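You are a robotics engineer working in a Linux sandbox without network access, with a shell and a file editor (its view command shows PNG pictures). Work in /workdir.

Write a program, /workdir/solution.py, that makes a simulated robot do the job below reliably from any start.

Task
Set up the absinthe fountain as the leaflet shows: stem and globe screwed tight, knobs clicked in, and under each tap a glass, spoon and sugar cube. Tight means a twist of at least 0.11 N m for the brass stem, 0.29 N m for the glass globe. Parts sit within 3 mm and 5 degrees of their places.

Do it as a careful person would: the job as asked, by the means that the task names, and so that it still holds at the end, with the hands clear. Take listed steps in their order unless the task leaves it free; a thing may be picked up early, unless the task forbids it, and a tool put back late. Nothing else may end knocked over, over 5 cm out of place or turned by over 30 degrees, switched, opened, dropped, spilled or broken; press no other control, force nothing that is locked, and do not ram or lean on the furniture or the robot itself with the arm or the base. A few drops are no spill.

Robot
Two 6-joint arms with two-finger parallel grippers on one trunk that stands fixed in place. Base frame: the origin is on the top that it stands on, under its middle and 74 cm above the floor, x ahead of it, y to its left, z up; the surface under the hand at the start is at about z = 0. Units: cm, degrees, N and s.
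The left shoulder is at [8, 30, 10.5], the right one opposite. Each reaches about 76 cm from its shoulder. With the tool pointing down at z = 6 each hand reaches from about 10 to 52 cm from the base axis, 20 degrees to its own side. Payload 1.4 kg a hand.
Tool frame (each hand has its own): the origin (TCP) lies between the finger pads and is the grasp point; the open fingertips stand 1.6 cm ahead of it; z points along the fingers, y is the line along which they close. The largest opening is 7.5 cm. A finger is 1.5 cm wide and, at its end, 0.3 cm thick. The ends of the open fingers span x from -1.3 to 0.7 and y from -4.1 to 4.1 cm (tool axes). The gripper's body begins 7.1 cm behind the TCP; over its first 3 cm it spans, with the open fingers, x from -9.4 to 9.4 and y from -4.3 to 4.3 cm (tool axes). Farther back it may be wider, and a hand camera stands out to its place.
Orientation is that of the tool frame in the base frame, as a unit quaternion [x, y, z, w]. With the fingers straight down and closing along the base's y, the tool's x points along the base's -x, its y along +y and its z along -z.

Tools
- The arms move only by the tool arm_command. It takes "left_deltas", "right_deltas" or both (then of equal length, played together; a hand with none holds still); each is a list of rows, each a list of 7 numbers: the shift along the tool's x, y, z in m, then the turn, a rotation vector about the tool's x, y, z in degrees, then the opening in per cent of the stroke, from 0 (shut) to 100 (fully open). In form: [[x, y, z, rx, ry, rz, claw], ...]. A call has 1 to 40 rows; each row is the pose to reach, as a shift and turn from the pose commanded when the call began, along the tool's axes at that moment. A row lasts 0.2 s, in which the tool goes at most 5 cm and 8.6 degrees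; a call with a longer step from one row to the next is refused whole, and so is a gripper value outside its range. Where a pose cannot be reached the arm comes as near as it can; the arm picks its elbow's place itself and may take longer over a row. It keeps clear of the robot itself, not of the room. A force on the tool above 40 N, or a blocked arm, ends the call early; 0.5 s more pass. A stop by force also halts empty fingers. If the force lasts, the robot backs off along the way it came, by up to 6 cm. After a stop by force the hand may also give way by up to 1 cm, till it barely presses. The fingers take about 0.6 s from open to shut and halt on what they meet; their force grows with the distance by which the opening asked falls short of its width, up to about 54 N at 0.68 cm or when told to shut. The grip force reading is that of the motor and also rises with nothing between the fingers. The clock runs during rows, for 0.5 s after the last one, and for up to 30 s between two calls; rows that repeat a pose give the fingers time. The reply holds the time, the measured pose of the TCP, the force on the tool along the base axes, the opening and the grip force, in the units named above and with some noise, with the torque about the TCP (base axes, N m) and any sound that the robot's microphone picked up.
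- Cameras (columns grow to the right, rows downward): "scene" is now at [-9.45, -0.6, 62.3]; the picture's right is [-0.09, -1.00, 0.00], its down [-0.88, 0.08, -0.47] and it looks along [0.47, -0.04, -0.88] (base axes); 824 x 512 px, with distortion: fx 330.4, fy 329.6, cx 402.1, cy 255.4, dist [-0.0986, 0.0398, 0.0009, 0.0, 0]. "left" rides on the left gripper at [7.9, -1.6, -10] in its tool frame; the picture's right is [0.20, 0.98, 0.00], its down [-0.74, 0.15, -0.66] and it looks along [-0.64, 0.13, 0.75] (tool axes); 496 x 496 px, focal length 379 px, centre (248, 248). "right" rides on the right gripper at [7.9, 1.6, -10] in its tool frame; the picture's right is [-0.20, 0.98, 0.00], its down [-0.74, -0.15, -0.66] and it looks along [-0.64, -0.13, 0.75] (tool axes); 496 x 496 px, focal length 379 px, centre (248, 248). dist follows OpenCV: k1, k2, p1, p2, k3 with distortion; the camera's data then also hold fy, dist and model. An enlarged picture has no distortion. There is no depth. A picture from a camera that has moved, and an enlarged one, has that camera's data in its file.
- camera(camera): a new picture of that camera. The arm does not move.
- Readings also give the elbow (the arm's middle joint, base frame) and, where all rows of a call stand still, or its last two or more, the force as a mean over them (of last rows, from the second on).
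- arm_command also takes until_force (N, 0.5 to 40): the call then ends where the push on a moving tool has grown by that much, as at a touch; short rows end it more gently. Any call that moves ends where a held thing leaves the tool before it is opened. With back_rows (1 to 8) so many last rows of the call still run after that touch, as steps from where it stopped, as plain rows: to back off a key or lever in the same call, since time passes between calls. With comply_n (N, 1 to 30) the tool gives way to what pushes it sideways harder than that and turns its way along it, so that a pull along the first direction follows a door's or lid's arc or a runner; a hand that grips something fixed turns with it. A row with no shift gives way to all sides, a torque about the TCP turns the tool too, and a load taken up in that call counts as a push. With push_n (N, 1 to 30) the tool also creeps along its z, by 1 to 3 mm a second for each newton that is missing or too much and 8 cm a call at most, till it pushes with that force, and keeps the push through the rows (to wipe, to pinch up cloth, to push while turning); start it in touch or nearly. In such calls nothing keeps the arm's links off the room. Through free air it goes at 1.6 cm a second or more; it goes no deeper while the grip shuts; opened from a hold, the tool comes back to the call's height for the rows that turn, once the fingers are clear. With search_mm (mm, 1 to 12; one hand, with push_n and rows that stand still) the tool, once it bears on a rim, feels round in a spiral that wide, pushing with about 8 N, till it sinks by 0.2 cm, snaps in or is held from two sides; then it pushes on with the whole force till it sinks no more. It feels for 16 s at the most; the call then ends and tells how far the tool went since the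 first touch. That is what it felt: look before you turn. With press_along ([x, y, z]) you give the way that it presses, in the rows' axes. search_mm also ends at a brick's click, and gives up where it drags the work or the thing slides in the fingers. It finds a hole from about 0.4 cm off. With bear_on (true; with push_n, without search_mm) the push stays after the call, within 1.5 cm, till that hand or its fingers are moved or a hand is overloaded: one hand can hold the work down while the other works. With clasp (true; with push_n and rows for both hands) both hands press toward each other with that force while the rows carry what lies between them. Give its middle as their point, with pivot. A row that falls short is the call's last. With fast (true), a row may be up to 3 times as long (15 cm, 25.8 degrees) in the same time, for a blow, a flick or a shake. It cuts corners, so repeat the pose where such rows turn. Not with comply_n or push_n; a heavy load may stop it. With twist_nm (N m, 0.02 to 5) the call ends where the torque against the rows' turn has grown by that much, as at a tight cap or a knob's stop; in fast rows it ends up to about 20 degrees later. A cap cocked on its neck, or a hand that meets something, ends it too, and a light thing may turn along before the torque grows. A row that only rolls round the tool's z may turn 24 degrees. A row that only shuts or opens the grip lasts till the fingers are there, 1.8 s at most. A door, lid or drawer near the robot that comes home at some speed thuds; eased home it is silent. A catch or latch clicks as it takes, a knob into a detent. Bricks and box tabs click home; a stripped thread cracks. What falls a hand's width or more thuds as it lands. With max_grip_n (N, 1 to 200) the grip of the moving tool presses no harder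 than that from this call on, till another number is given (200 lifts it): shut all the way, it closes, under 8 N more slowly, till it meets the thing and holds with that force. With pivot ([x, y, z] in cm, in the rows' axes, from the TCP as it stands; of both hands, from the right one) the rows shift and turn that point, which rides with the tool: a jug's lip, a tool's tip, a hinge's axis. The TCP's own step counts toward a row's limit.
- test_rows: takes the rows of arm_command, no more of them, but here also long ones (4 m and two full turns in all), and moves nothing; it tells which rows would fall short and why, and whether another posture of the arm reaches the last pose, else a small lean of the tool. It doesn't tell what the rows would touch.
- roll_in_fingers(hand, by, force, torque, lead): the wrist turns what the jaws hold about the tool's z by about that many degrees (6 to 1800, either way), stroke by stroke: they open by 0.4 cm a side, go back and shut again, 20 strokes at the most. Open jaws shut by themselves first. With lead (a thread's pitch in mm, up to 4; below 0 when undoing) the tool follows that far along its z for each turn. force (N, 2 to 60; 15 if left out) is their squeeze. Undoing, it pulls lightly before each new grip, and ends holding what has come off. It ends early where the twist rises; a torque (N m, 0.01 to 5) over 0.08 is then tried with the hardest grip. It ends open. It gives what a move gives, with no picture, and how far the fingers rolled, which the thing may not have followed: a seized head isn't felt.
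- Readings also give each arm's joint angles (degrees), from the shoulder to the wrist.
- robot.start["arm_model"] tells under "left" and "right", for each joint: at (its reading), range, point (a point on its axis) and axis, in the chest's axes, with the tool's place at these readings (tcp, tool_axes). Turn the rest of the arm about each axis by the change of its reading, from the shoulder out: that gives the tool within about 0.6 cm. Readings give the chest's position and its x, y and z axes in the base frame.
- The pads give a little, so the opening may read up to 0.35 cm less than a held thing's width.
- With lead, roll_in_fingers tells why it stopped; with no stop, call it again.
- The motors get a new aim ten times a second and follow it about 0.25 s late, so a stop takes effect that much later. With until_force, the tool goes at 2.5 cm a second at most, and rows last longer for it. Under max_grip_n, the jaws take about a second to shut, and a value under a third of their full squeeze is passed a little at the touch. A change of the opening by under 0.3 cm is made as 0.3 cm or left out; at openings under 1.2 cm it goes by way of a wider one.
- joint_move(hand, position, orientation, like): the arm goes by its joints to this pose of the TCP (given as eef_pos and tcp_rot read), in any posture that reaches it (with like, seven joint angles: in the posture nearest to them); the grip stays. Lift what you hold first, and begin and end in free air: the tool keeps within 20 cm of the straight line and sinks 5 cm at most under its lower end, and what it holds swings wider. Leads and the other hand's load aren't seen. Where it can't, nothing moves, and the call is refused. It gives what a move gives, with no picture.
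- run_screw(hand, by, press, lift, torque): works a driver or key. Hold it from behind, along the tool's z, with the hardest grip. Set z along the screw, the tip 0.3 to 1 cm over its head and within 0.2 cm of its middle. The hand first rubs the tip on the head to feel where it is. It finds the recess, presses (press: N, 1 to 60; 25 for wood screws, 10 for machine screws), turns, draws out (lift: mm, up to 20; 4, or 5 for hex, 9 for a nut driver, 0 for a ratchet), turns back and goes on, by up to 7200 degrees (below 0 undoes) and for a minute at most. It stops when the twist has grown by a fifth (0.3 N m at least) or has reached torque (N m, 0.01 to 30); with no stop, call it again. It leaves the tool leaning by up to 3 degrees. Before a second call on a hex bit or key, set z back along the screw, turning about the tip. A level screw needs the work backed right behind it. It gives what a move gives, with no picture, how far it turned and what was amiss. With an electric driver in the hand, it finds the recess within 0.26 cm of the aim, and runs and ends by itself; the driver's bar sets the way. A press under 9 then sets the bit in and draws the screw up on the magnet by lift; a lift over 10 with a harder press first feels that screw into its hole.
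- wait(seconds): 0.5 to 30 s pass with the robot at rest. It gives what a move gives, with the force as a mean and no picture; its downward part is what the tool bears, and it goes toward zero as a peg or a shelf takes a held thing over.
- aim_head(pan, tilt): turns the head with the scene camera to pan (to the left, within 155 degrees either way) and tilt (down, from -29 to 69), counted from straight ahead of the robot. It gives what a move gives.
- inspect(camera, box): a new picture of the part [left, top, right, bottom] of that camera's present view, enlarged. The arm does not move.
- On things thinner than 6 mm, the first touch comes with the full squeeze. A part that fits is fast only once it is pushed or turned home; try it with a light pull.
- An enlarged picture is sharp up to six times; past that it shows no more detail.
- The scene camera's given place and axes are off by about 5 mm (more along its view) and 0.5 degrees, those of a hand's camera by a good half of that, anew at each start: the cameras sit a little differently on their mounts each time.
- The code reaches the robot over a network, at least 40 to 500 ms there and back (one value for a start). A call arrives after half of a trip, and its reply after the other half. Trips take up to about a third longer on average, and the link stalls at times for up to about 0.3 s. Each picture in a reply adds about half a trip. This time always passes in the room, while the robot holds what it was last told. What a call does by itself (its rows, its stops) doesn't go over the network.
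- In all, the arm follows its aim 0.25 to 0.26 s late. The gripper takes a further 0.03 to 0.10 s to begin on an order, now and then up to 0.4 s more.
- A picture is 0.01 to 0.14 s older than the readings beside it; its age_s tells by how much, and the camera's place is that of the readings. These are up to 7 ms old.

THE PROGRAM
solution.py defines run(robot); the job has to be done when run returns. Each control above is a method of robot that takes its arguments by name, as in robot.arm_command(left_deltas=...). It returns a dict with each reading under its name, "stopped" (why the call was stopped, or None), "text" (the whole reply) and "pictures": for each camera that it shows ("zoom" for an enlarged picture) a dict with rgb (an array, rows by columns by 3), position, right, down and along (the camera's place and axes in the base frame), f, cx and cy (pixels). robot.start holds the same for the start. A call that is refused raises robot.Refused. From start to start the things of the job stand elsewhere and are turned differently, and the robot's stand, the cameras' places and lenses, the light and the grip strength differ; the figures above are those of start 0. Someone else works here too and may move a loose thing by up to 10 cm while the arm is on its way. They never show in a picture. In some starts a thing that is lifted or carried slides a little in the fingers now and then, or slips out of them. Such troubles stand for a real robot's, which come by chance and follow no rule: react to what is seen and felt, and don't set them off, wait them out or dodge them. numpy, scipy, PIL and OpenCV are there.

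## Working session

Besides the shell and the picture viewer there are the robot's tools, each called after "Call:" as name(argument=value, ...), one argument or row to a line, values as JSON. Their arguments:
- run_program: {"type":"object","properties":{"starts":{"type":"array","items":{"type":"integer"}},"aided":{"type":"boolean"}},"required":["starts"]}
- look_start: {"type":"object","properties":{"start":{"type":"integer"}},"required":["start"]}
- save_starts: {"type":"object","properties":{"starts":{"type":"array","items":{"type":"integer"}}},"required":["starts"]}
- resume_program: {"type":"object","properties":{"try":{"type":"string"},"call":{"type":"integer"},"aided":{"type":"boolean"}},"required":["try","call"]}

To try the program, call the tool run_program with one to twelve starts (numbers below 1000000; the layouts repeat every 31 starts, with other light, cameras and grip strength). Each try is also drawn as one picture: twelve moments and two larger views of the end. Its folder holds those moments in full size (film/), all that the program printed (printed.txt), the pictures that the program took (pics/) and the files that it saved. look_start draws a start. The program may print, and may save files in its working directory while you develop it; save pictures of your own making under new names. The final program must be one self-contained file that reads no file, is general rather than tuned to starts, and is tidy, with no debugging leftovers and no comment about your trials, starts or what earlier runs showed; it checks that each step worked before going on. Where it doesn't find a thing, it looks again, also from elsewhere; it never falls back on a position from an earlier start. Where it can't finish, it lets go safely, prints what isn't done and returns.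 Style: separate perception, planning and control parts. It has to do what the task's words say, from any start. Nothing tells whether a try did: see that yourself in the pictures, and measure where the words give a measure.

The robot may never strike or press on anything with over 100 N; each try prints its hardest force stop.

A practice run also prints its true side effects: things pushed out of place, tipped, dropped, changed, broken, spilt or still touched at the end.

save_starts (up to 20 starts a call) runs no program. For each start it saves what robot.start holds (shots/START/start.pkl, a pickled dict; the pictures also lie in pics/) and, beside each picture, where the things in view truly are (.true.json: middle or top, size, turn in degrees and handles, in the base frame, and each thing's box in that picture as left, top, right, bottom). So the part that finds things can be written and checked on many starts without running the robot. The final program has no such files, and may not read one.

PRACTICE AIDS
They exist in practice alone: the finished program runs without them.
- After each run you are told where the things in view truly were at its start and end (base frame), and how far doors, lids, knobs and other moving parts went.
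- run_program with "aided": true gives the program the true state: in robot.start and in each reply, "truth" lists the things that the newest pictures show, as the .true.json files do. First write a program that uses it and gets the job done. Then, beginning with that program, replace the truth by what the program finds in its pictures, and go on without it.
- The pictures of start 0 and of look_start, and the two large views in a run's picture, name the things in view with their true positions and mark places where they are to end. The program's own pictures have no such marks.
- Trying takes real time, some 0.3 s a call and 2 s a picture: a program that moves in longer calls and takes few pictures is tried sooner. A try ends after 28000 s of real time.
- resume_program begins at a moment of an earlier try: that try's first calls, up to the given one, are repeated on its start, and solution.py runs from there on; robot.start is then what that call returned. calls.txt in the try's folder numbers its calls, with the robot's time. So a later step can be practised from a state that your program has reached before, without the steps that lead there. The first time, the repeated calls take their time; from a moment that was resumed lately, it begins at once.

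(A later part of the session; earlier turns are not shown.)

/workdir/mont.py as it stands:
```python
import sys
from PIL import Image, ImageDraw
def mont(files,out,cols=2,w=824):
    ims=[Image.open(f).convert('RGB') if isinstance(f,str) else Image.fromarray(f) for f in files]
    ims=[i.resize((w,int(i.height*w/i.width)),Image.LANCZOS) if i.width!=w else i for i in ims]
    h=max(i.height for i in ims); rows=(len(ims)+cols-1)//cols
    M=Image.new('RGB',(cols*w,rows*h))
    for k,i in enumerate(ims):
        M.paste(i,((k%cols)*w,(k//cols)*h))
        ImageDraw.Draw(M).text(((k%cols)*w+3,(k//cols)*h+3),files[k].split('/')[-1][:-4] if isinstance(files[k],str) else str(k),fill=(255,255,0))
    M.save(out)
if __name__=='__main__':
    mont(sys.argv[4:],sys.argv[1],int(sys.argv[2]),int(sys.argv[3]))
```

```bash
cd /workdir; cat src/30_vision.py dev.py exp/shapefit.py exp/f2.py
```

```text
# ------------------------------------------------------------------------------------------------
# Perception: fitting outlines to pictures
# ------------------------------------------------------------------------------------------------

class Frame:
    """A pose relative to a parent frame. With a spread (cm and degrees) a fit may change it."""

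    def __init__(self, pose=np.eye(4), spread=None, parent=None):
        self.parent = parent
        self.reset(pose, spread)

    def reset(self, pose=None, spread=None):
        self.pose = self.expected = self.pose if pose is None else pose
        self.covariance = None
        if np.ndim(spread) == 2:
            self.covariance = spread
        elif spread is not None:
            spread = np.repeat(spread, 3) if len(spread) == 2 else np.array(spread, float)
            self.covariance = np.diag(np.maximum(spread * np.repeat([1, np.pi / 180], 3), 1e-5) ** 2)
        self.posterior = self.covariance

    @property
    def world(self):
        return self.pose if self.parent is None else self.parent.world @ self.pose

    def chain(self):
        """The frames that a fit may change, from this one up."""
        above = self.parent.chain() if self.parent else []
        return above if self.covariance is None else [self] + above


class Thing:
    """A shape at a frame."""

    def __init__(self, kind, frame, shape=None):
        self.kind, self.frame, self.shape = kind, frame, shape or SHAPES[kind]

    @property
    def pose(self):
        return self.frame.world

    @property
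    def position(self):
        return self.frame.world[:3, 3]

    def corners(self):
        return apply(self.pose, np.vstack([s.corners for s in self.shape.solids]))


def camera_pose(picture):
    axes = np.column_stack([picture["right"], picture["down"], picture["along"]])
    u, _, v = np.linalg.svd(axes)
    return pose_of(u @ v, picture["position"])


class View:
    """A picture without distortion, taken from a camera frame."""

    def __init__(self, picture, frame, blockers=()):
        self.frame, self.blockers = frame, list(blockers)
        self.rgb = np.ascontiguousarray(picture["rgb"])
        self.f, self.centre = float(picture["f"]), np.array([picture["cx"], picture["cy"]], float)
        self.size = np.array(self.rgb.shape[1::-1])
        self._blurred, self._slopes = {}, {}

    def blurred(self, sigma):
        if sigma not in self._blurred:
            self._blurred[sigma] = cv2.GaussianBlur(self.rgb.astype(np.float32), (0, 0), sigma)
        return self._blurred[sigma]

    def project(self, points):
        """Pixels and depths of points."""
        local = apply(inverse(self.frame.world), points)
        depth = local[..., 2]
        return self.f * local[..., :2] / np.maximum(depth, 1e-3)[..., None] + self.centre, depth

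    def pixel_rates(self, points):
        """How the pixels of points change as the points move: one 2x3 matrix a point."""
        pixels, depth = self.project(points)
        axes = self.frame.world[:3, :3].T
        rates = self.f * axes[:2] - (pixels - self.centre)[:, :, None] * axes[2]
        return rates / np.maximum(depth, 1e-3)[:, None, None]

    def inside(self, pixels, margin=0):
        return ((pixels > margin) & (pixels < self.size - margin)).all(-1)

    def on_level(self, pixels, height):
        """Where the rays through pixels meet a level plane."""
        T = self.frame.world
        flat = (np.asarray(pixels, float) - self.centre) / self.f
        rays = np.concatenate([flat, np.ones(flat.shape[:-1] + (1,))], -1) @ T[:3, :3].T
        return T[:3, 3] + rays * (height - T[2, 3]) / np.minimum(rays[..., 2:], -1e-3)

    def sample(self, image, pixels):
        spots = (pixels - 0.5).astype(np.float32)
        return cv2.remap(image, spots[..., 0], spots[..., 1], cv2.INTER_LINEAR,
                         borderMode=cv2.BORDER_REPLICATE)

    def slopes(self, tint, sigma):
        """Gradient of a tint across the picture, squashed to lengths under one."""
        if (tint, sigma) not in self._slopes:
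            weights = TINT_TABLE[tint] if tint else np.full(3, 0.33)
            level = np.log(self.blurred(1.0) + 20) @ weights.astype(np.float32)
            slope = np.dstack([cv2.Sobel(level, cv2.CV_32F, *d, scale=1 / 8) for d in ((1, 0), (0, 1))])
            length = np.sqrt((slope * slope).sum(2, keepdims=True))
            slope *= length / (length * length + 0.022 ** 2)
            slope = cv2.GaussianBlur(slope, (0, 0), sigma) * (0.6 + 0.45 * sigma)
            self._slopes[tint, sigma] = slope / np.maximum(1, norm(slope))[..., None]
        return self._slopes[tint, sigma]

    def edge_strength(self, pixels, normals, tints, sigma):
        """How well the picture shows edges with these outward normals at these pixels."""
        strength = np.zeros(pixels.shape[:-1], np.float32)
        for tint in np.unique(tints):
            chosen = tints == tint
            slope = self.sample(self.slopes(tint, sigma), pixels[:, chosen])
            across = -(slope * normals[..., chosen, :]).sum(-1)
            lengthwise = np.abs(slope[..., 0] * normals[..., chosen, 1]
                                - slope[..., 1] * normals[..., chosen, 0])
            strength[:, chosen] = np.maximum((across if tint else 0.5 * np.abs(across))
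                                             - 0.7 * lengthwise, 0)
        return strength * self.inside(pixels)


def hidden_by(things, points, eye):
    hidden = np.zeros(len(points), bool)
    for thing in things:
        back = inverse(thing.pose)
        local, local_eye = apply(back, points), apply(back, eye)
        for solid in thing.shape.solids:
            hidden |= solid.hides(local, local_eye)
    return hidden


class Trace:
    """The visible outline of one thing in one view, and the picture's edges near it."""

    def __init__(self, view, thing, others, limit=260):
        self.view, self.thing = view, thing
        T, eye = thing.pose, view.frame.world[:3, 3]
        rows = thing.shape.outline(apply(inverse(T), eye))
        pixels, depth = view.project(apply(T, rows[:, :3]))
        whole = max(len(rows), 1)
        rows = rows[view.inside(pixels, 3) & (depth > 2)]
        share = len(rows) / whole
        rows = rows[np.linspace(0, len(rows) - 1, min(len(rows), 2 * limit)).astype(int)]
        rows = rows[~hidden_by([thing], apply(T, rows[:, :3]), eye)]
        bare = max(len(rows), 1)
        blockers = [t for t in others if t is not thing] + view.blockers
        rows = rows[~hidden_by(blockers, apply(T, rows[:, :3]), eye)]
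        self.visible = share * len(rows) / bare
        rows = rows[np.linspace(0, len(rows) - 1, min(len(rows), limit)).astype(int)]
        self.local, self.rim = rows[:, :3], rows[:, 10] > 0
        self.tints = np.where(self.rim, rows[:, 9], 0).astype(int)
        rates = view.pixel_rates(self.points())
        tangent = unit(np.einsum("nij,nj->ni", rates, rows[:, 3:6] @ T[:3, :3].T))
        outward = np.einsum("nij,nj->ni", rates, rows[:, 6:9] @ T[:3, :3].T)
        self.normals = tangent[:, ::-1] * [1, -1]
        self.normals *= np.where((self.normals * outward).sum(1) < 0, -1, 1)[:, None]
        self.scale = view.f / max(norm(self.points().mean(0) - eye), 1) if len(rows) else 1
        self.noise = math.hypot(0.55, 0.018 * self.scale)
        self.support = 0.0

    def __len__(self):
        return len(self.local)

    def points(self):
        return apply(self.thing.pose, self.local)

    def find_edges(self, reach):
        """Notes the four best edges along each normal, within so many pixels."""
        step = max(1.0, reach / 24)
        offsets = np.arange(-math.ceil(reach / step) - 3, math.ceil(reach / step) + 4) * step
        self.anchors = self.view.project(self.points())[0]
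        line = self.anchors[:, None] + offsets[:, None] * self.normals[:, None]
        image = self.view.blurred(0.7 if step < 1.5 else 1.5)
        side = (self.normals[:, ::-1] * [1, -1])[:, None] * step
        colours = sum(self.view.sample(image, line + k * side) for k in (-2.5, -1, 1, 2.5)) / 4
        change = (colours[:, :-2] - colours[:, 2:]) / (cv2.blur(colours, (9, 1))[:, 1:-1] + 20)
        light = change.mean(2, keepdims=True)
        strength = np.sqrt((0.55 * light[..., 0]) ** 2 + ((change - light) ** 2).sum(2))
        tinted = (change * TINT_TABLE[self.tints][:, None]).sum(2)
        strength = strength + 0.8 * np.maximum(tinted, 0)
        a, b, c = strength[:, :-2], strength[:, 1:-1], strength[:, 2:]
        fitting = np.clip(0.45 + 1.6 * tinted[:, 1:-1] / (b + 1e-6), 0.15, 1)
        quality = ((b > a) & (b >= c)) * b * b / (b * b + 0.06 ** 2) * fitting
        quality *= self.view.inside(line[:, 2:-2], 1) * np.sqrt(b / (b.max(1, keepdims=True) + 1e-6))
        where = offsets[2:-2] + step * 0.5 * (a - c) / np.minimum(a - 2 * b + c, -1e-6)
        best = np.argsort(-quality, axis=1)[:, :4]
        self.offsets = np.take_along_axis(where, best, 1)
        self.quality = np.take_along_axis(quality, best, 1)

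    def misses(self, width):
        """Distance from each outline point to its edge, and the trust in that edge."""
        moved = ((self.view.project(self.points())[0] - self.anchors) * self.normals).sum(1)
        miss = self.offsets - moved[:, None]
        likely = self.quality * np.exp(-0.5 * (miss / width) ** 2)
        total = likely.sum(1)
        return (likely * miss).sum(1) / (total + 1e-9), total / (total + 0.12)


class Fit:
    """Moves the free frames of views and things until the outlines lie on the pictures' edges.

    The pairs of view and thing are taken in turn, each searched for only as far as the earlier
    ones leave it uncertain. A pair whose outline the picture does not bear out is left out.
    """

    def __init__(self, pairs, others=(), least_support=0.45):
        self.others = list({id(t): t for t in list(others) + [t for _, t in pairs]}.values())
        frames = [f for view, thing in pairs for f in view.frame.chain() + thing.frame.chain()]
        self.frames = list({id(f): f for f in frames}.values())
        self.prior = np.zeros((6 * len(self.frames),) * 2)
        for i, frame in enumerate(self.frames):
            self.prior[6 * i:6 * i + 6, 6 * i:6 * i + 6] = np.linalg.inv(frame.covariance)
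        self.covariance = np.linalg.inv(self.prior)
        self.traces = []
        self.random = np.random.default_rng(0)
        for view, thing in pairs:
            self._take_up(view, thing, least_support)
        self.traces = [Trace(t.view, t.thing, self.others) for t in self.traces]
        self.traces = [t for t in self.traces if len(t) >= 12]
        for trace in self.traces:
            trace.find_edges(4 * trace.noise + 2)
        self._settle(self.traces, (1.6, 1.3, 1.1, 1.1))
        for i, frame in enumerate(self.frames):
            frame.posterior = self.covariance[6 * i:6 * i + 6, 6 * i:6 * i + 6]

    def support(self, thing, view=None):
        """The best share of a thing's outline that a picture bore out."""
        return max([t.support for t in self.traces if t.thing is thing and view in (None, t.view)],
                   default=0.0)

    def _rates(self, trace):
        """How the outline's pixels change with each free frame."""
        points = trace.points()
        pixel = trace.view.pixel_rates(points)
        rates = np.zeros((len(points), 2, 6 * len(self.frames)))
        for sign, owner in ((1, trace.thing.frame), (-1, trace.view.frame)):
            for frame in owner.chain():
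                T, i = frame.world, 6 * self.frames.index(frame)
                rates[:, :, i:i + 3] += sign * pixel @ T[:3, :3]
                rates[:, :, i + 3:i + 6] += sign * np.cross((points - T[:3, 3])[:, None], pixel) @ T[:3, :3]
        return rates

    def _move(self, step):
        for i, frame in enumerate(self.frames):
            frame.pose = frame.pose @ from_twist(step[6 * i:6 * i + 6])

    def _search(self, trace):
        """Tries many poses within the present uncertainty and moves to the best one."""
        pick = np.linspace(0, len(trace) - 1, min(len(trace), 110)).astype(int)
        root = np.linalg.cholesky(self.covariance + 1e-12 * np.eye(len(self.covariance)))
        rates = self._rates(trace)[pick] @ root / math.sqrt(len(pick))
        _, sizes, ways = np.linalg.svd(rates.reshape(-1, len(root)), full_matrices=False)
        used = sizes > 0.8
        if not used.any() or sizes[0] < 1.5 * trace.noise:
            return
        sizes, ways = sizes[used], ways[used]
        moves = (rates @ ways.T * math.sqrt(len(pick))).reshape(-1, len(sizes)).T
        pixels = trace.view.project(trace.points()[pick])[0]
        best, width = np.zeros((1, len(sizes))), np.full(len(sizes), 1.25)
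        sigmas = [s for s in (12, 6, 3, 1.5) if s < max(sizes[0] / 2, 2)]
        for sigma in sigmas + sigmas[-1:]:
            count = 1500 if len(best) == 1 and sizes[0] > 6 else 600
            trials = best[np.arange(count) % len(best)]
            trials[len(best):] += width * self.random.normal(size=trials[len(best):].shape)
            spots = pixels + (trials @ moves).reshape(count, -1, 2)
            score = trace.view.edge_strength(spots, trace.normals[pick], trace.tints[pick], sigma)
            score = score.mean(1) - 0.006 * (trials * trials).sum(1)
            best, width = trials[np.argsort(-score)[:12]], np.minimum(0.8 * sigma / sizes, 0.6)
        self._move(root @ ways.T @ best[0])

    def _settle(self, traces, widths):
        """Least-squares steps with edges trusted within these multiples of their noise."""
        for width in widths:
            matrix = self.prior.copy()
            drift = [to_twist(inverse(f.expected) @ f.pose) for f in self.frames]
            pull = -self.prior @ np.concatenate(drift or [[]])
            for trace in traces:
                miss, trust = trace.misses(trace.noise * (width if trace is traces[-1] else min(width, 2)))
                trace.support = float(trust[trace.rim].mean()) if trace.rim.any() else 0.0
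                rates = (self._rates(trace) * trace.normals[:, :, None]).sum(1)
                weight = trust * min(1, 40 / len(trace)) / trace.noise ** 2
                matrix += rates.T @ (weight[:, None] * rates)
                pull += rates.T @ (weight * miss)
            self.covariance = np.linalg.inv(matrix)
            self._move(self.covariance @ pull)

    def _take_up(self, view, thing, least_support):
        before, covariance = [f.pose for f in self.frames], self.covariance
        trace = Trace(view, thing, self.others)
        if len(trace) >= 12:
            self._search(trace)
        for widths in ((5, 3.5, 2.5, 2), (2.5, 1.8, 1.4, 1.2, 1.2)):
            trace = Trace(view, thing, self.others)
            if len(trace) < 12:
                break
            trace.find_edges(2.5 * widths[0] * trace.noise)
            self._settle(self.traces + [trace], widths)
        if len(trace) >= 12 and trace.support >= least_support:
            self.traces.append(trace)
        else:
            self.covariance = covariance
            for frame, pose in zip(self.frames, before):
                frame.pose = pose
"""development helpers: load the sources into one namespace"""
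import glob, pickle, time, os, sys
import numpy as np
np.set_printoptions(precision=2,suppress=True,linewidth=200)
for _f in sorted(glob.glob('/workdir/src/[0-9]*.py')):
    exec(compile(open(_f).read(),_f,'exec'),globals())
from PIL import Image
from mont import mont
KIND={'marble base':'base','brass stem':'stem','brass crossarm':'crossarm','green tap knob':'knob','absinthe glass':'glass','glass globe':'globe','brass lid':'lid','slotted spoon':'spoon','sugar cube':'cube'}
def draw(view,things,others=(),scale=1,color=None):
    im=cv2.resize(view.rgb,None,fx=scale,fy=scale,interpolation=cv2.INTER_CUBIC)
    for th in things:
        t=Trace(view,th,list(others)+list(things),400)
        if not len(t): continue
        for p,r in zip(view.project(t.points())[0]*scale-.5,t.rim):
            cv2.circle(im,(int(p[0]*16),int(p[1]*16)),12,color or ((0,255,255) if r else (255,0,255)),-1,cv2.LINE_AA,4)
    return im
def true_pose(t):
    k=KIND[t['name']]; c=np.array(t['centre'],float)
    if k in('stem','knob'): return None
    T=shift(c[0],c[1],c[2]-t['size'][2]/2 if t['foot_top_z'][0]>.2 else 0)@rot_z(t['yaw'])
    return T@shift(0,2.38,0) if k=='spoon' else T
from dev import *
from scipy.spatial import cKDTree
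def refine(build,p0,sig,jobs,kind,rounds=3,verbose=True):
    """jobs: callables giving (pairs, others); shapes of `kind` are rebuilt from p"""
    p=np.array(p0,float); sig=np.broadcast_to(sig,p.shape)
    for r in range(rounds):
        S=build(p); pert=[build(p+.02*np.eye(len(p))[i]) for i in range(len(p))]
        H=np.diag(1/sig**2); g=(p0-p)/sig**2; sup=[]
        for pairs,others in jobs:
            for t in list(others)+[t for _,t in pairs]:
                if t.kind==kind: t.shape=S
            f=Fit(pairs,others,least_support=.3)
            n=len(f.prior); A=np.zeros((n+len(p),)*2); A[:n,:n]=f.prior; b=np.zeros(n+len(p))
            b[:n]=-f.prior@np.concatenate([to_twist(inverse(x.expected)@x.pose) for x in f.frames])
            for t in f.traces:
                t.find_edges(10*t.noise); miss,trust=t.misses(t.noise*(3 if r==0 else 2 if r<rounds-1 else 1.4))
                J=(f._rates(t)*t.normals[:,:,None]).sum(1); K=np.zeros((len(t),len(p)))
                if t.thing.kind==kind:
                    sup.append(t.support); T=t.thing.pose; eye=apply(inverse(T),t.view.frame.world[:3,3]); u0=t.view.project(t.points())[0]
                    r0=S.outline(eye); tan=r0[cKDTree(r0[:,:3]).query(t.local)[1],3:6]
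                    for i,Q in enumerate(pert):
                        rows=Q.outline(eye); d,j=cKDTree(rows[:,:3]).query(t.local); dv=rows[j,:3]-t.local; dv-=tan*(dv*tan).sum(1)[:,None]
                        k=((t.view.project(apply(T,t.local+dv))[0]-u0)*t.normals).sum(1)/.02
                        K[:,i]=np.where(np.abs(k)<2*t.scale,k,0)
                J=np.hstack([J,K]); w=trust*min(1,40/len(t))/t.noise**2
                A+=J.T@(w[:,None]*J); b+=J.T@(w*miss)
            X=np.linalg.solve(A[:n,:n],np.c_[A[:n,n:],b[:n]])
            H+=A[n:,n:]-A[n:,:n]@X[:,:-1]; g+=b[n:]-A[n:,:n]@X[:,-1]
        p=p+np.linalg.solve(H,g)
        if verbose: print(kind,len(sup),'support %.2f'%np.mean(sup),p)
    print('  sd',np.sqrt(np.diag(np.linalg.inv(H))))
    return p
from shapefit import *
def build(p):
    top,rad,bot,fr,fh,kr,kz,tr,tz,rx,ro,ri,rh,sr,st=p
    s=Shape(0.2).block(rounded_box((-14, 14), (-5.75, 5.75), (bot, top), rad), "white")
    s.lathe([(0, top), (fr, top), (fr, fh), (kr, kz), (tr, tz), (0, tz)], "brass")
    s.lathe([(sr, tz), (sr, st), (0, st)], "brass")
    for x in (-rx, rx):
        s.lathe([(ri, top), (ro, top), (ro, rh), (ri, rh), (ri, top), (ro, top)], "brass", shift(x, 0, 0), filled=False)
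    return s
jobs=[]
for s in (3,10,1):
    truth,scene,heads,out=pickle.load(open(f'runs/006_start{s}/out.pkl','rb'))
    base=Thing('base',Frame(true_pose(truth[0])))
    for z in scene[1:3]: jobs.append(([(View(z,Frame(camera_pose(z),(.8,.8))),base)],[]))
    for h,T,q,cmd,z,k in [o for o in out if o[5]=='r'][::3]:
        jobs.append(([(View(z,Frame(inverse(T)@camera_pose(z),None,Frame(T,(.9,3)))),base)],[]))
out,lf=pickle.load(open('runs/008_start3/out.pkl','rb'))
base=Thing('base',Frame(true_pose(out[0][0])))
for k in (0,2):
    t,cc,z=out[k]; F=Frame(camera_pose(cc),(.9,3)); jobs.append(([(View(cc,F),base),(View(z,F),base)],[]))
p0=np.array([2,.25,0,3.6,2.3,2,3.1,1.65,4,9.8,3.25,2.95,2.5,.38,5.1]); sig=np.full(15,.2); sig[-1]=.01
refine(build,p0,sig,jobs,'base',4)
```

```bash
cd /workdir; cat src/kin0.py; cat exp/e3.py; cat mont.py show_truth.py
```

```text
import numpy as np, time, pickle, math
from scipy.spatial.transform import Rotation as Rot
np.set_printoptions(precision=2,suppress=True,linewidth=200)
SIDE={'left':1,'right':-1}
def rx(a): c,s=math.cos(math.radians(a)),math.sin(math.radians(a)); return np.array([[1,0,0],[0,c,-s],[0,s,c]])
def ry(a): c,s=math.cos(math.radians(a)),math.sin(math.radians(a)); return np.array([[c,0,s],[0,1,0],[-s,0,c]])
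def rz(a): c,s=math.cos(math.radians(a)),math.sin(math.radians(a)); return np.array([[c,-s,0],[s,c,0],[0,0,1]])
def pose(R,p):
    T=np.eye(4); T[:3,:3]=R; T[:3,3]=p; return T
def canon(hand,j):
    s=-SIDE[hand]; return np.array([s*j[0],j[1],j[3],j[4],s*(j[5]-90),s*j[6]])
def fk(hand,q):
    A=rz(q[0]); phi=q[1]+q[2]+q[3]
    R=A@ry(phi)@rx(q[4])@rz(q[5])
    w=np.array([6,30*SIDE[hand],10.5])+A@(np.array([2,0,0])+ry(q[1])@[0,0,26.4]+ry(q[1]+q[2])@[-6,0,24.5]+ry(phi)@[0,0,7.4])
    return pose(R,w+R@[4.4,0,16.63])
def ik(hand,T):
    R=T[:3,:3]; w=T[:3,3]-R@[4.4,0,16.63]-[6,30*SIDE[hand],10.5]
    a=math.degrees(math.atan2(w[1],w[0])); M=rz(-a)@R
    b=-math.degrees(math.asin(M[1,2])); phi=math.degrees(math.atan2(M[0,2],M[2,2])); 
    if phi<-60: phi+=360
    c=math.degrees(math.atan2(M[1,0],M[1,1]))
    r=math.hypot(w[0],w[1])-2-7.4*math.sin(math.radians(phi)); h=w[2]-7.4*math.cos(math.radians(phi))
    L1,L2=26.4,math.hypot(6,24.5); k=(r*r+h*h-L1*L1-L2*L2)/(2*L1*L2)
    if abs(k)>1: return None
    e=math.acos(k); q2=math.degrees(math.atan2(r,h)-math.atan2(L2*math.sin(e),L1+L2*math.cos(e)))
    q3=math.degrees(e+math.atan2(6,24.5))
    return np.array([a,q2,q3,phi-q2-q3,b,c])
class Bot:
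    def __init__(s,robot):
        s.r=robot; s.last=robot.start; s.cmd={h:s.T(h) for h in SIDE}; s.grip={h:s.last[h+'_width']/7.5*100 for h in SIDE}
        s.grip={h:min(100,max(0,g)) for h,g in s.grip.items()}
        s.log=[]
    def T(s,h): return pose(Rot.from_quat(s.last[h+'_tcp_rot']).as_matrix(),s.last[h+'_eef_pos'])
    def q(s,h): return canon(h,s.last[h+'_joint angles'])
    def call(s,name,**k):
        t=time.time(); r=getattr(s.r,name)(**k)
        if 'left_eef_pos' in r: s.last=r
        s.log.append((name,k,r,time.time()-t)); return r
    def rows(s,h,Ts,grip=None):
        if grip is not None: s.grip[h]=grip
        out=[]
        for T in Ts:
            D=np.linalg.inv(s.cmd[h])@T
            out.append([*(D[:3,3]/100),*np.degrees(Rot.from_matrix(D[:3,:3]).as_rotvec()),s.grip[h]])
        return [[float(x) for x in r] for r in out]
    def play(s,paths,grip=None,**k):
        n=max(map(len,paths.values())); paths={h:p+[p[-1]]*(n-len(p)) for h,p in paths.items()}
        for i in range(0,n,40):
            r=s.call('arm_command',**{h+'_deltas':s.rows(h,p[i:i+40],grip) for h,p in paths.items()},**k)
            for h,p in paths.items(): s.cmd[h]=p[i:i+40][-1]
            if r['stopped']:
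                print('STOPPED',r['stopped']); 
                for h in paths: s.cmd[h]=s.T(h)
                return r
        return r
    def jpath(s,h,q1,sp=4.,sr=7.):
        q0=ik(h,s.cmd[h]); q1=np.array(q1,float)
        n=1
        while True:
            Ts=[fk(h,q0+(q1-q0)*i/n) for i in range(n+1)]
            if all(np.linalg.norm(a[:3,3]-b[:3,3])<sp and np.degrees(Rot.from_matrix(a[:3,:3].T@b[:3,:3]).magnitude())<sr for a,b in zip(Ts,Ts[1:])): return Ts[1:]
            n+=1
    def lpath(s,h,T1,sp=2.,sr=6.,T0=None):
        T0=s.cmd[h] if T0 is None else T0; rv=Rot.from_matrix(T0[:3,:3].T@T1[:3,:3]).as_rotvec()
        n=int(max(np.linalg.norm(T1[:3,3]-T0[:3,3])/sp,np.degrees(np.linalg.norm(rv))/sr))+1
        return [pose(T0[:3,:3]@Rot.from_rotvec(rv*i/n).as_matrix(),T0[:3,3]+(T1[:3,3]-T0[:3,3])*i/n) for i in range(1,n+1)]
def project(c,P):
    d=np.atleast_2d(P)-c['position']; x,y,z=d@c['right'],d@c['down'],d@c['along']; x=x/z;y=y/z
    if 'dist' in c:
        k1,k2,p1,p2,k3=c['dist']; r=x*x+y*y; f=1+k1*r+k2*r*r+k3*r**3
        x,y=x*f+2*p1*x*y+p2*(r+2*x*x),y*f+p1*(r+2*y*y)+2*p2*x*y
    return np.c_[c['f']*x+c['cx'],c.get('fy',c['f'])*y+c['cy']]
LO=np.array([-148,-88,2,-88,-88,-118.]); HI=np.array([173,118,175,88,88,118.])
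def ok(q,m=3): return q is not None and (q>LO+m).all() and (q<HI-m).all()
def unit(v): v=np.array(v,float); return v/np.linalg.norm(v)
def zoom(b,cam,P,size,c=None):
    c=c or b.call('camera',camera=cam)['pictures'][cam]; H,W=c['rgb'].shape[:2]
    u,v=project(c,np.array(P,float))[0]; d=(P-c['position'])@c['along']; hh=max(size*.5*c['f']/d,H/12); hw=hh*W/H
    hh=min(hh,H/2); hw=min(hw,W/2); u=np.clip(u,hw,W-hw); v=np.clip(v,hh,H-hh)
    return b.call('inspect',camera=cam,box=[int(u-hw),int(v-hh),int(u+hw),int(v+hh)])['pictures']['zoom']
PARK=[0,-55,135,-20,0,0]
KEY=np.array([[0,4,1.6],[0,-4,1.6],[-9.4,6.5,-6],[-9.4,-6.5,-6],[1,6.5,-6],[1,-6.5,-6],[10.5,0,-11.3],[-4.4,0,-20],[-9,0,-20],[0,0,-20]])
def keypts(T): return KEY@T[:3,:3].T+T[:3,3]
def campose(h,T):
    s=-SIDE[h]; al=unit([-.643,-.133*s,.754]); r=unit([-.203*s,.979,0]); r=unit(r-al*(r@al)); d=np.cross(al,r)
    return dict(position=T[:3,:3]@[7.85,1.65*s,-10.1]+T[:3,3],right=T[:3,:3]@r,down=T[:3,:3]@d,along=T[:3,:3]@al,f=378.9,cx=248,cy=248)
def run(robot):
    b=Bot(robot); out=[]
    b.play({h:b.jpath(h,[0,-10,80,40,0,0]) for h in SIDE})
    b.play({h:b.jpath(h,PARK) for h in SIDE})
    r=b.call('camera',camera='scene'); c=r['pictures']['scene']; truth=r['truth']
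    base=[t for t in truth if t['name']=='marble base'][0]; B=np.array(base['centre'])
    scene=[c,zoom(b,'scene',B,26,c),zoom(b,'scene',B,8,c)]
    try: print(b.call('inspect',camera='scene',box=[0,0,824,512])['text'])
    except robot.Refused as e: print(e)
    for t in truth:
        if t['name'].split()[-1] in ('stem','crossarm','lid','globe','glass','spoon','knob','rest','dish'): scene.append(zoom(b,'scene',np.array(t['centre']),max(t['size'])*1.3,c))
    pan,tilt=b.last['head pan, tilt']; heads=[]
    for dp,dt in ((15,0),(-15,0),(0,-12),(0,8),(0,0)):
        b.call('aim_head',pan=pan+dp,tilt=tilt+dt); heads.append(zoom(b,'scene',B,26))
    rng=np.random.default_rng(1)
    for h in SIDE:
        b.play({h:b.jpath(h,[0,-10,80,40,0,0])})
        n=0
        for i in range(60000):
            p=B+[rng.uniform(-18,14),rng.uniform(-22,22),rng.uniform(12,30)]
            R=rz(rng.uniform(-180,180))@ry(rng.uniform(100,200))@rz(rng.normal()*25)
            T=pose(R,p); q=ik(h,T)
            if not ok(q,6): continue
            cam=campose(h,T); u,v=project(cam,B)[0]
            if (B-cam['position'])@cam['along']<5 or not(150<u<350 and 70<v<200): continue
            if np.hypot(*((T@[-4.4,0,-16.6,1])[:2]-[6,30*SIDE[h]]))<12: continue
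            path=b.jpath(h,q); K=np.concatenate([keypts(t) for t in path])
            if K[:,2].min()<12.5 or K[:,0].max()>53 or np.hypot(K[:,0],K[:,1]).min()<12 or (K[:,1]*SIDE[h]).min()<-20: continue
            b.play({h:path+[path[-1]]*3}); z=b.call('camera',camera=h)['pictures'][h]
            out.append((h,b.T(h),b.q(h),b.cmd[h],z,'r')); n+=1
            if n==12:
                T0=b.cmd[h]
                for d in ([.1,0,0],[.2,0,0],[.3,0,0],[.1,0,0],[0,0,0],[0,.1,0],[0,.2,0],[0,.4,0],[0,.2,0],[0,0,0],[0,0,.1],[0,0,.3],[0,0,.1],[0,0,0]):
                    T=T0.copy(); T[:3,3]+=d; b.play({h:[T]*3}); z=b.call('camera',camera=h)['pictures'][h]
                    out.append((h,b.T(h),b.q(h),b.cmd[h],z,'s'))
            if n>=22: break
        print(h,n)
        b.play({h:b.jpath(h,[0,-10,80,40,0,0])}); b.play({h:b.jpath(h,PARK)})
    pickle.dump((truth,scene,heads,out),open('out.pkl','wb'))
import sys
from PIL import Image, ImageDraw
def mont(files,out,cols=2,w=824):
    ims=[Image.open(f).convert('RGB') if isinstance(f,str) else Image.fromarray(f) for f in files]
    ims=[i.resize((w,int(i.height*w/i.width)),Image.LANCZOS) if i.width!=w else i for i in ims]
    h=max(i.height for i in ims); rows=(len(ims)+cols-1)//cols
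    M=Image.new('RGB',(cols*w,rows*h))
    for k,i in enumerate(ims):
        M.paste(i,((k%cols)*w,(k//cols)*h))
        ImageDraw.Draw(M).text(((k%cols)*w+3,(k//cols)*h+3),files[k].split('/')[-1][:-4] if isinstance(files[k],str) else str(k),fill=(255,255,0))
    M.save(out)
if __name__=='__main__':
    mont(sys.argv[4:],sys.argv[1],int(sys.argv[2]),int(sys.argv[3]))
import json,sys,glob
for s in map(int,sys.argv[1:]):
    print('--- start',s)
    seen=set()
    for c in ('scene','left','right'):
        for t in json.load(open(f'shots/{s}/pics/000_{c}.true.json'))['things']:
            k=(t['name'],tuple(t['centre']))
            if k in seen: continue
            seen.add(k)
            print('  ',t['name'],t['centre'],t['size'],t['yaw'],t['tilt'],t['foot_top_z'], {k:v for k,v in t.items() if k not in ('name','centre','size','yaw','tilt','foot_top_z','box')} or '')
```

```bash
cd /workdir; ls start0/pics shots/0 shots/0/pics; ls runs; ls runs/008_start3; python show_truth.py 0 3; nproc; free -g
```

```text
shots/0:
pics
start.pkl

shots/0/pics:
000_left.json
000_left.png
000_left.true.json
000_right.json
000_right.png
000_right.true.json
000_scene.json
000_scene.png
000_scene.true.json

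start0/pics:
000_left.json
000_left.png
000_right.json
000_right.png
000_scene.json
000_scene.png
001_start0
003_start2
004_start2
005_start2
006_start1
006_start10
006_start3
007_start3
008_start3
calls.txt
film
film.png
out.pkl
pics
printed.txt
solution.py
--- start 0
   marble base [24.1, -12.0, 2.6] [28.0, 11.5, 5.1] 123.0 0 [0.0, 5.1] 
   brass lid [44.0, 15.3, 1.9] [5.6, 5.6, 3.8] 40.0 0 [0.0, 3.8] 
   absinthe glass [26.5, 36.5, 5.0] [5.8, 5.8, 10.0] -99.0 0 [0.0, 10.1] 
   slotted spoon [43.4, -19.4, 1.7] [3.6, 13.1, 0.2] -15.0 0 [1.6, 1.8] 
   sugar cube [44.3, 3.2, 1.2] [1.6, 1.6, 1.6] -74.0 0 [0.4, 2.0] 
   absinthe glass [35.3, 25.8, 5.0] [5.8, 5.8, 10.0] -146.0 0 [0.0, 10.1] 
   slotted spoon [49.1, -20.9, 1.7] [3.6, 13.1, 0.2] -15.0 0 [1.6, 1.8] 
   sugar cube [45.8, -0.9, 1.2] [1.6, 1.6, 1.6] -64.0 0 [0.4, 2.0] 
   brass stem [54.3, -35.9, 1.5] [3.2, 3.2, 16.3] 14.0 90 [-0.1, 3.2] 
   green tap knob [34.2, -41.8, 0.9] [1.8, 1.8, 3.6] 171.0 93 [-0.2, 2.0] 
   green tap knob [42.7, -7.8, 0.9] [1.8, 1.8, 3.6] 90.0 93 [-0.2, 2.0] 
   glass globe [31.7, 11.8, 5.6] [9.6, 9.6, 11.2] -153.0 0 [0.0, 11.2] 
   small wooden block [40.5, -31.5, 1.0] [10.0, 3.6, 2.0] 0.0 0 [0.0, 2.0] 
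   spoon rest [46.6, -18.9, 0.8] [8.8, 9.6, 1.6] -105.0 0 [0.0, 1.6] 
   pick block [33.5, 51.0, 1.3] [20.0, 4.5, 2.6] 0.0 0 [0.0, 2.6] 
   cocktail pick [25.5, 51.0, 6.9] [1.5, 1.5, 12.2] 90.0 0 [0.8, 13.0] 
--- start 3
   marble base [32.7, -6.1, 2.6] [28.0, 11.5, 5.1] -89.0 0 [0.0, 5.1] 
   brass crossarm [34.8, -46.6, 1.5] [20.3, 3.2, 3.0] 7.0 0 [0.0, 3.0] 
   brass lid [36.7, 31.8, 1.9] [5.6, 5.6, 3.8] 31.0 0 [0.0, 3.8] 
   absinthe glass [25.1, 15.1, 5.0] [5.8, 5.8, 10.0] 17.0 0 [0.0, 10.1] 
   slotted spoon [42.9, -18.2, 1.7] [3.6, 13.1, 0.2] 5.0 0 [1.6, 1.8] 
   sugar cube [44.8, -0.2, 1.2] [1.6, 1.6, 1.6] -83.0 0 [0.4, 2.0] 
   absinthe glass [25.8, 34.2, 5.0] [5.8, 5.8, 10.0] 7.0 0 [0.0, 10.1] 
   slotted spoon [48.7, -17.7, 1.7] [3.6, 13.1, 0.2] 5.0 0 [1.6, 1.8] 
   sugar cube [45.8, -4.5, 1.2] [1.6, 1.6, 1.6] -73.0 0 [0.4, 2.0] 
   brass stem [22.6, -20.9, 1.5] [3.2, 3.2, 16.3] 87.0 90 [-0.1, 3.2] 
   green tap knob [15.5, -10.3, 0.9] [1.8, 1.8, 3.6] -121.0 93 [-0.2, 2.0] 
   green tap knob [26.3, -35.9, 0.9] [1.8, 1.8, 3.6] -55.0 93 [-0.2, 2.0] 
   glass globe [45.7, 15.4, 5.6] [9.6, 9.6, 11.2] 15.0 0 [0.0, 11.2] 
   small wooden block [40.5, -31.5, 1.0] [10.0, 3.6, 2.0] 0.0 0 [0.0, 2.0] 
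   spoon rest [45.7, -16.6, 0.8] [8.8, 9.6, 1.6] -85.0 0 [0.0, 1.6] 
   pick block [33.5, 51.0, 1.3] [20.0, 4.5, 2.6] 0.0 0 [0.0, 2.6] 
2
               total        used        free      shared  buff/cache   available
Mem:               3           0           3           0           0           3
Swap:              0           0           0
```

View /workdir/start0/pics/000_scene.png

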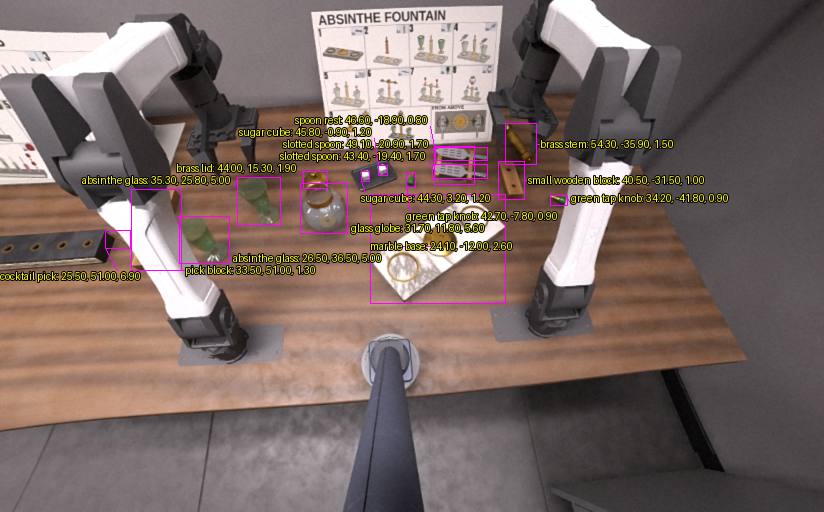

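```bash
cd /workdir; cat exp/e4.py; python -c "
import pickle
out,lf=pickle.load(open('runs/008_start3/out.pkl','rb'))
print(len(out),[o[0]['name'] for o in out],len(lf),[l['rgb'].shape for l in lf])
from mont import mont
mont([l['rgb'] for l in lf],'pics/lf.png',3,560)
"
```

```text
def run(robot):
    b=Bot(robot); out=[]
    b.play({h:b.jpath(h,[0,-10,80,40,0,0]) for h in SIDE})
    b.play({h:b.jpath(h,PARK) for h in SIDE})
    r=b.call('camera',camera='scene'); c=r['pictures']['scene']; truth=robot.start['truth']
    # leaflet close-ups
    rng=np.random.default_rng(1)
    tall=[np.array(t['centre'][:2]) for t in truth if t['foot_top_z'][1]>4]+[np.array([33.5,51]),np.array([41,51]),np.array([26,51])]
    for h,name,k,size in (('right','marble base',0,8),('right','brass crossarm',0,14),('right','green tap knob',0,5),('right','brass lid',0,7),('left','glass globe',0,13),('right','absinthe glass',0,12),('right','spoon rest',0,12)):
        t=[t for t in truth if t['name']==name][k]; B=np.array(t['centre'])
        b.play({h:b.jpath(h,[0,-10,80,40,0,0])})
        best=None
        for i in range(50000):
            a=rng.uniform(-180,180); d=rng.uniform(18,70 if 'lid' in name or 'absinthe' in name else 36)
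            if 'crossarm' in name: a=t['yaw']+90*rng.choice([-1,1])+rng.uniform(-10,10)
            R=rz(a+180+rng.uniform(-15,15))@ry(rng.uniform(85,120))@rz(rng.normal()*10)
            p=B*[1,1,0]+rz(a)@[d,0,rng.uniform(6,18)]-R@[7.85,0,-10.1]
            T=pose(R,p); q=ik(h,T)
            if not ok(q,6): continue
            cam=campose(h,T); u,v=project(cam,B)[0]
            if not(120<u<380 and 70<v<130): continue
            if np.hypot(*((T@[-4.4,0,-16.6,1])[:2]-[6,30*SIDE[h]]))<12: continue
            if best and cam['position'][2]>best[0]: continue
            T2=T.copy(); T2[2,3]+=12; q2=ik(h,T2)
            if not ok(q2): continue
            K=np.concatenate([keypts(x) for x in [T]])
            if K[:,2].min()<4.2 or K[:,0].max()>53 or np.hypot(K[:,0],K[:,1]).min()<9 or min(np.linalg.norm(K[K[:,2]<14,:2]-x,axis=1).min() for x in tall)<8: continue
            if np.hypot(K[:,0]-6,K[:,1]-30*SIDE[h]).min()<9: continue
            best=(cam['position'][2],T,q2,T2)
        if best is None: print('none',name); continue
        b.play({h:b.jpath(h,best[2])}); b.play({h:b.lpath(h,best[1])+[best[1]]*3})
        cc=b.call('camera',camera=h)['pictures'][h]
        out.append((t,cc,zoom(b,h,B,size*1.4,cc)))
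        b.play({h:b.lpath(h,best[3])})
        b.play({h:b.jpath(h,[0,-10,80,40,0,0])}); b.play({h:b.jpath(h,PARK)})
    h='right'; T=pose(rz(20)@ry(125),[40,-14,16]); b.play({h:b.jpath(h,[0,-10,80,40,0,0])}); b.play({h:b.jpath(h,ik(h,T))})
    cc=b.call('camera',camera=h)['pictures'][h]
    lf=[zoom(b,h,np.array([58,-18,5]),22,cc),zoom(b,'scene',np.array([59,-20,5]),10,c),zoom(b,'scene',np.array([59,4,5]),10,c),cc]
    pickle.dump((out,lf),open('out.pkl','wb'))
6 ['marble base', 'brass crossarm', 'brass lid', 'glass globe', 'absinthe glass', 'spoon rest'] 4 [(496, 496, 3), (511, 824, 3), (511, 824, 3), (496, 496, 3)]
```

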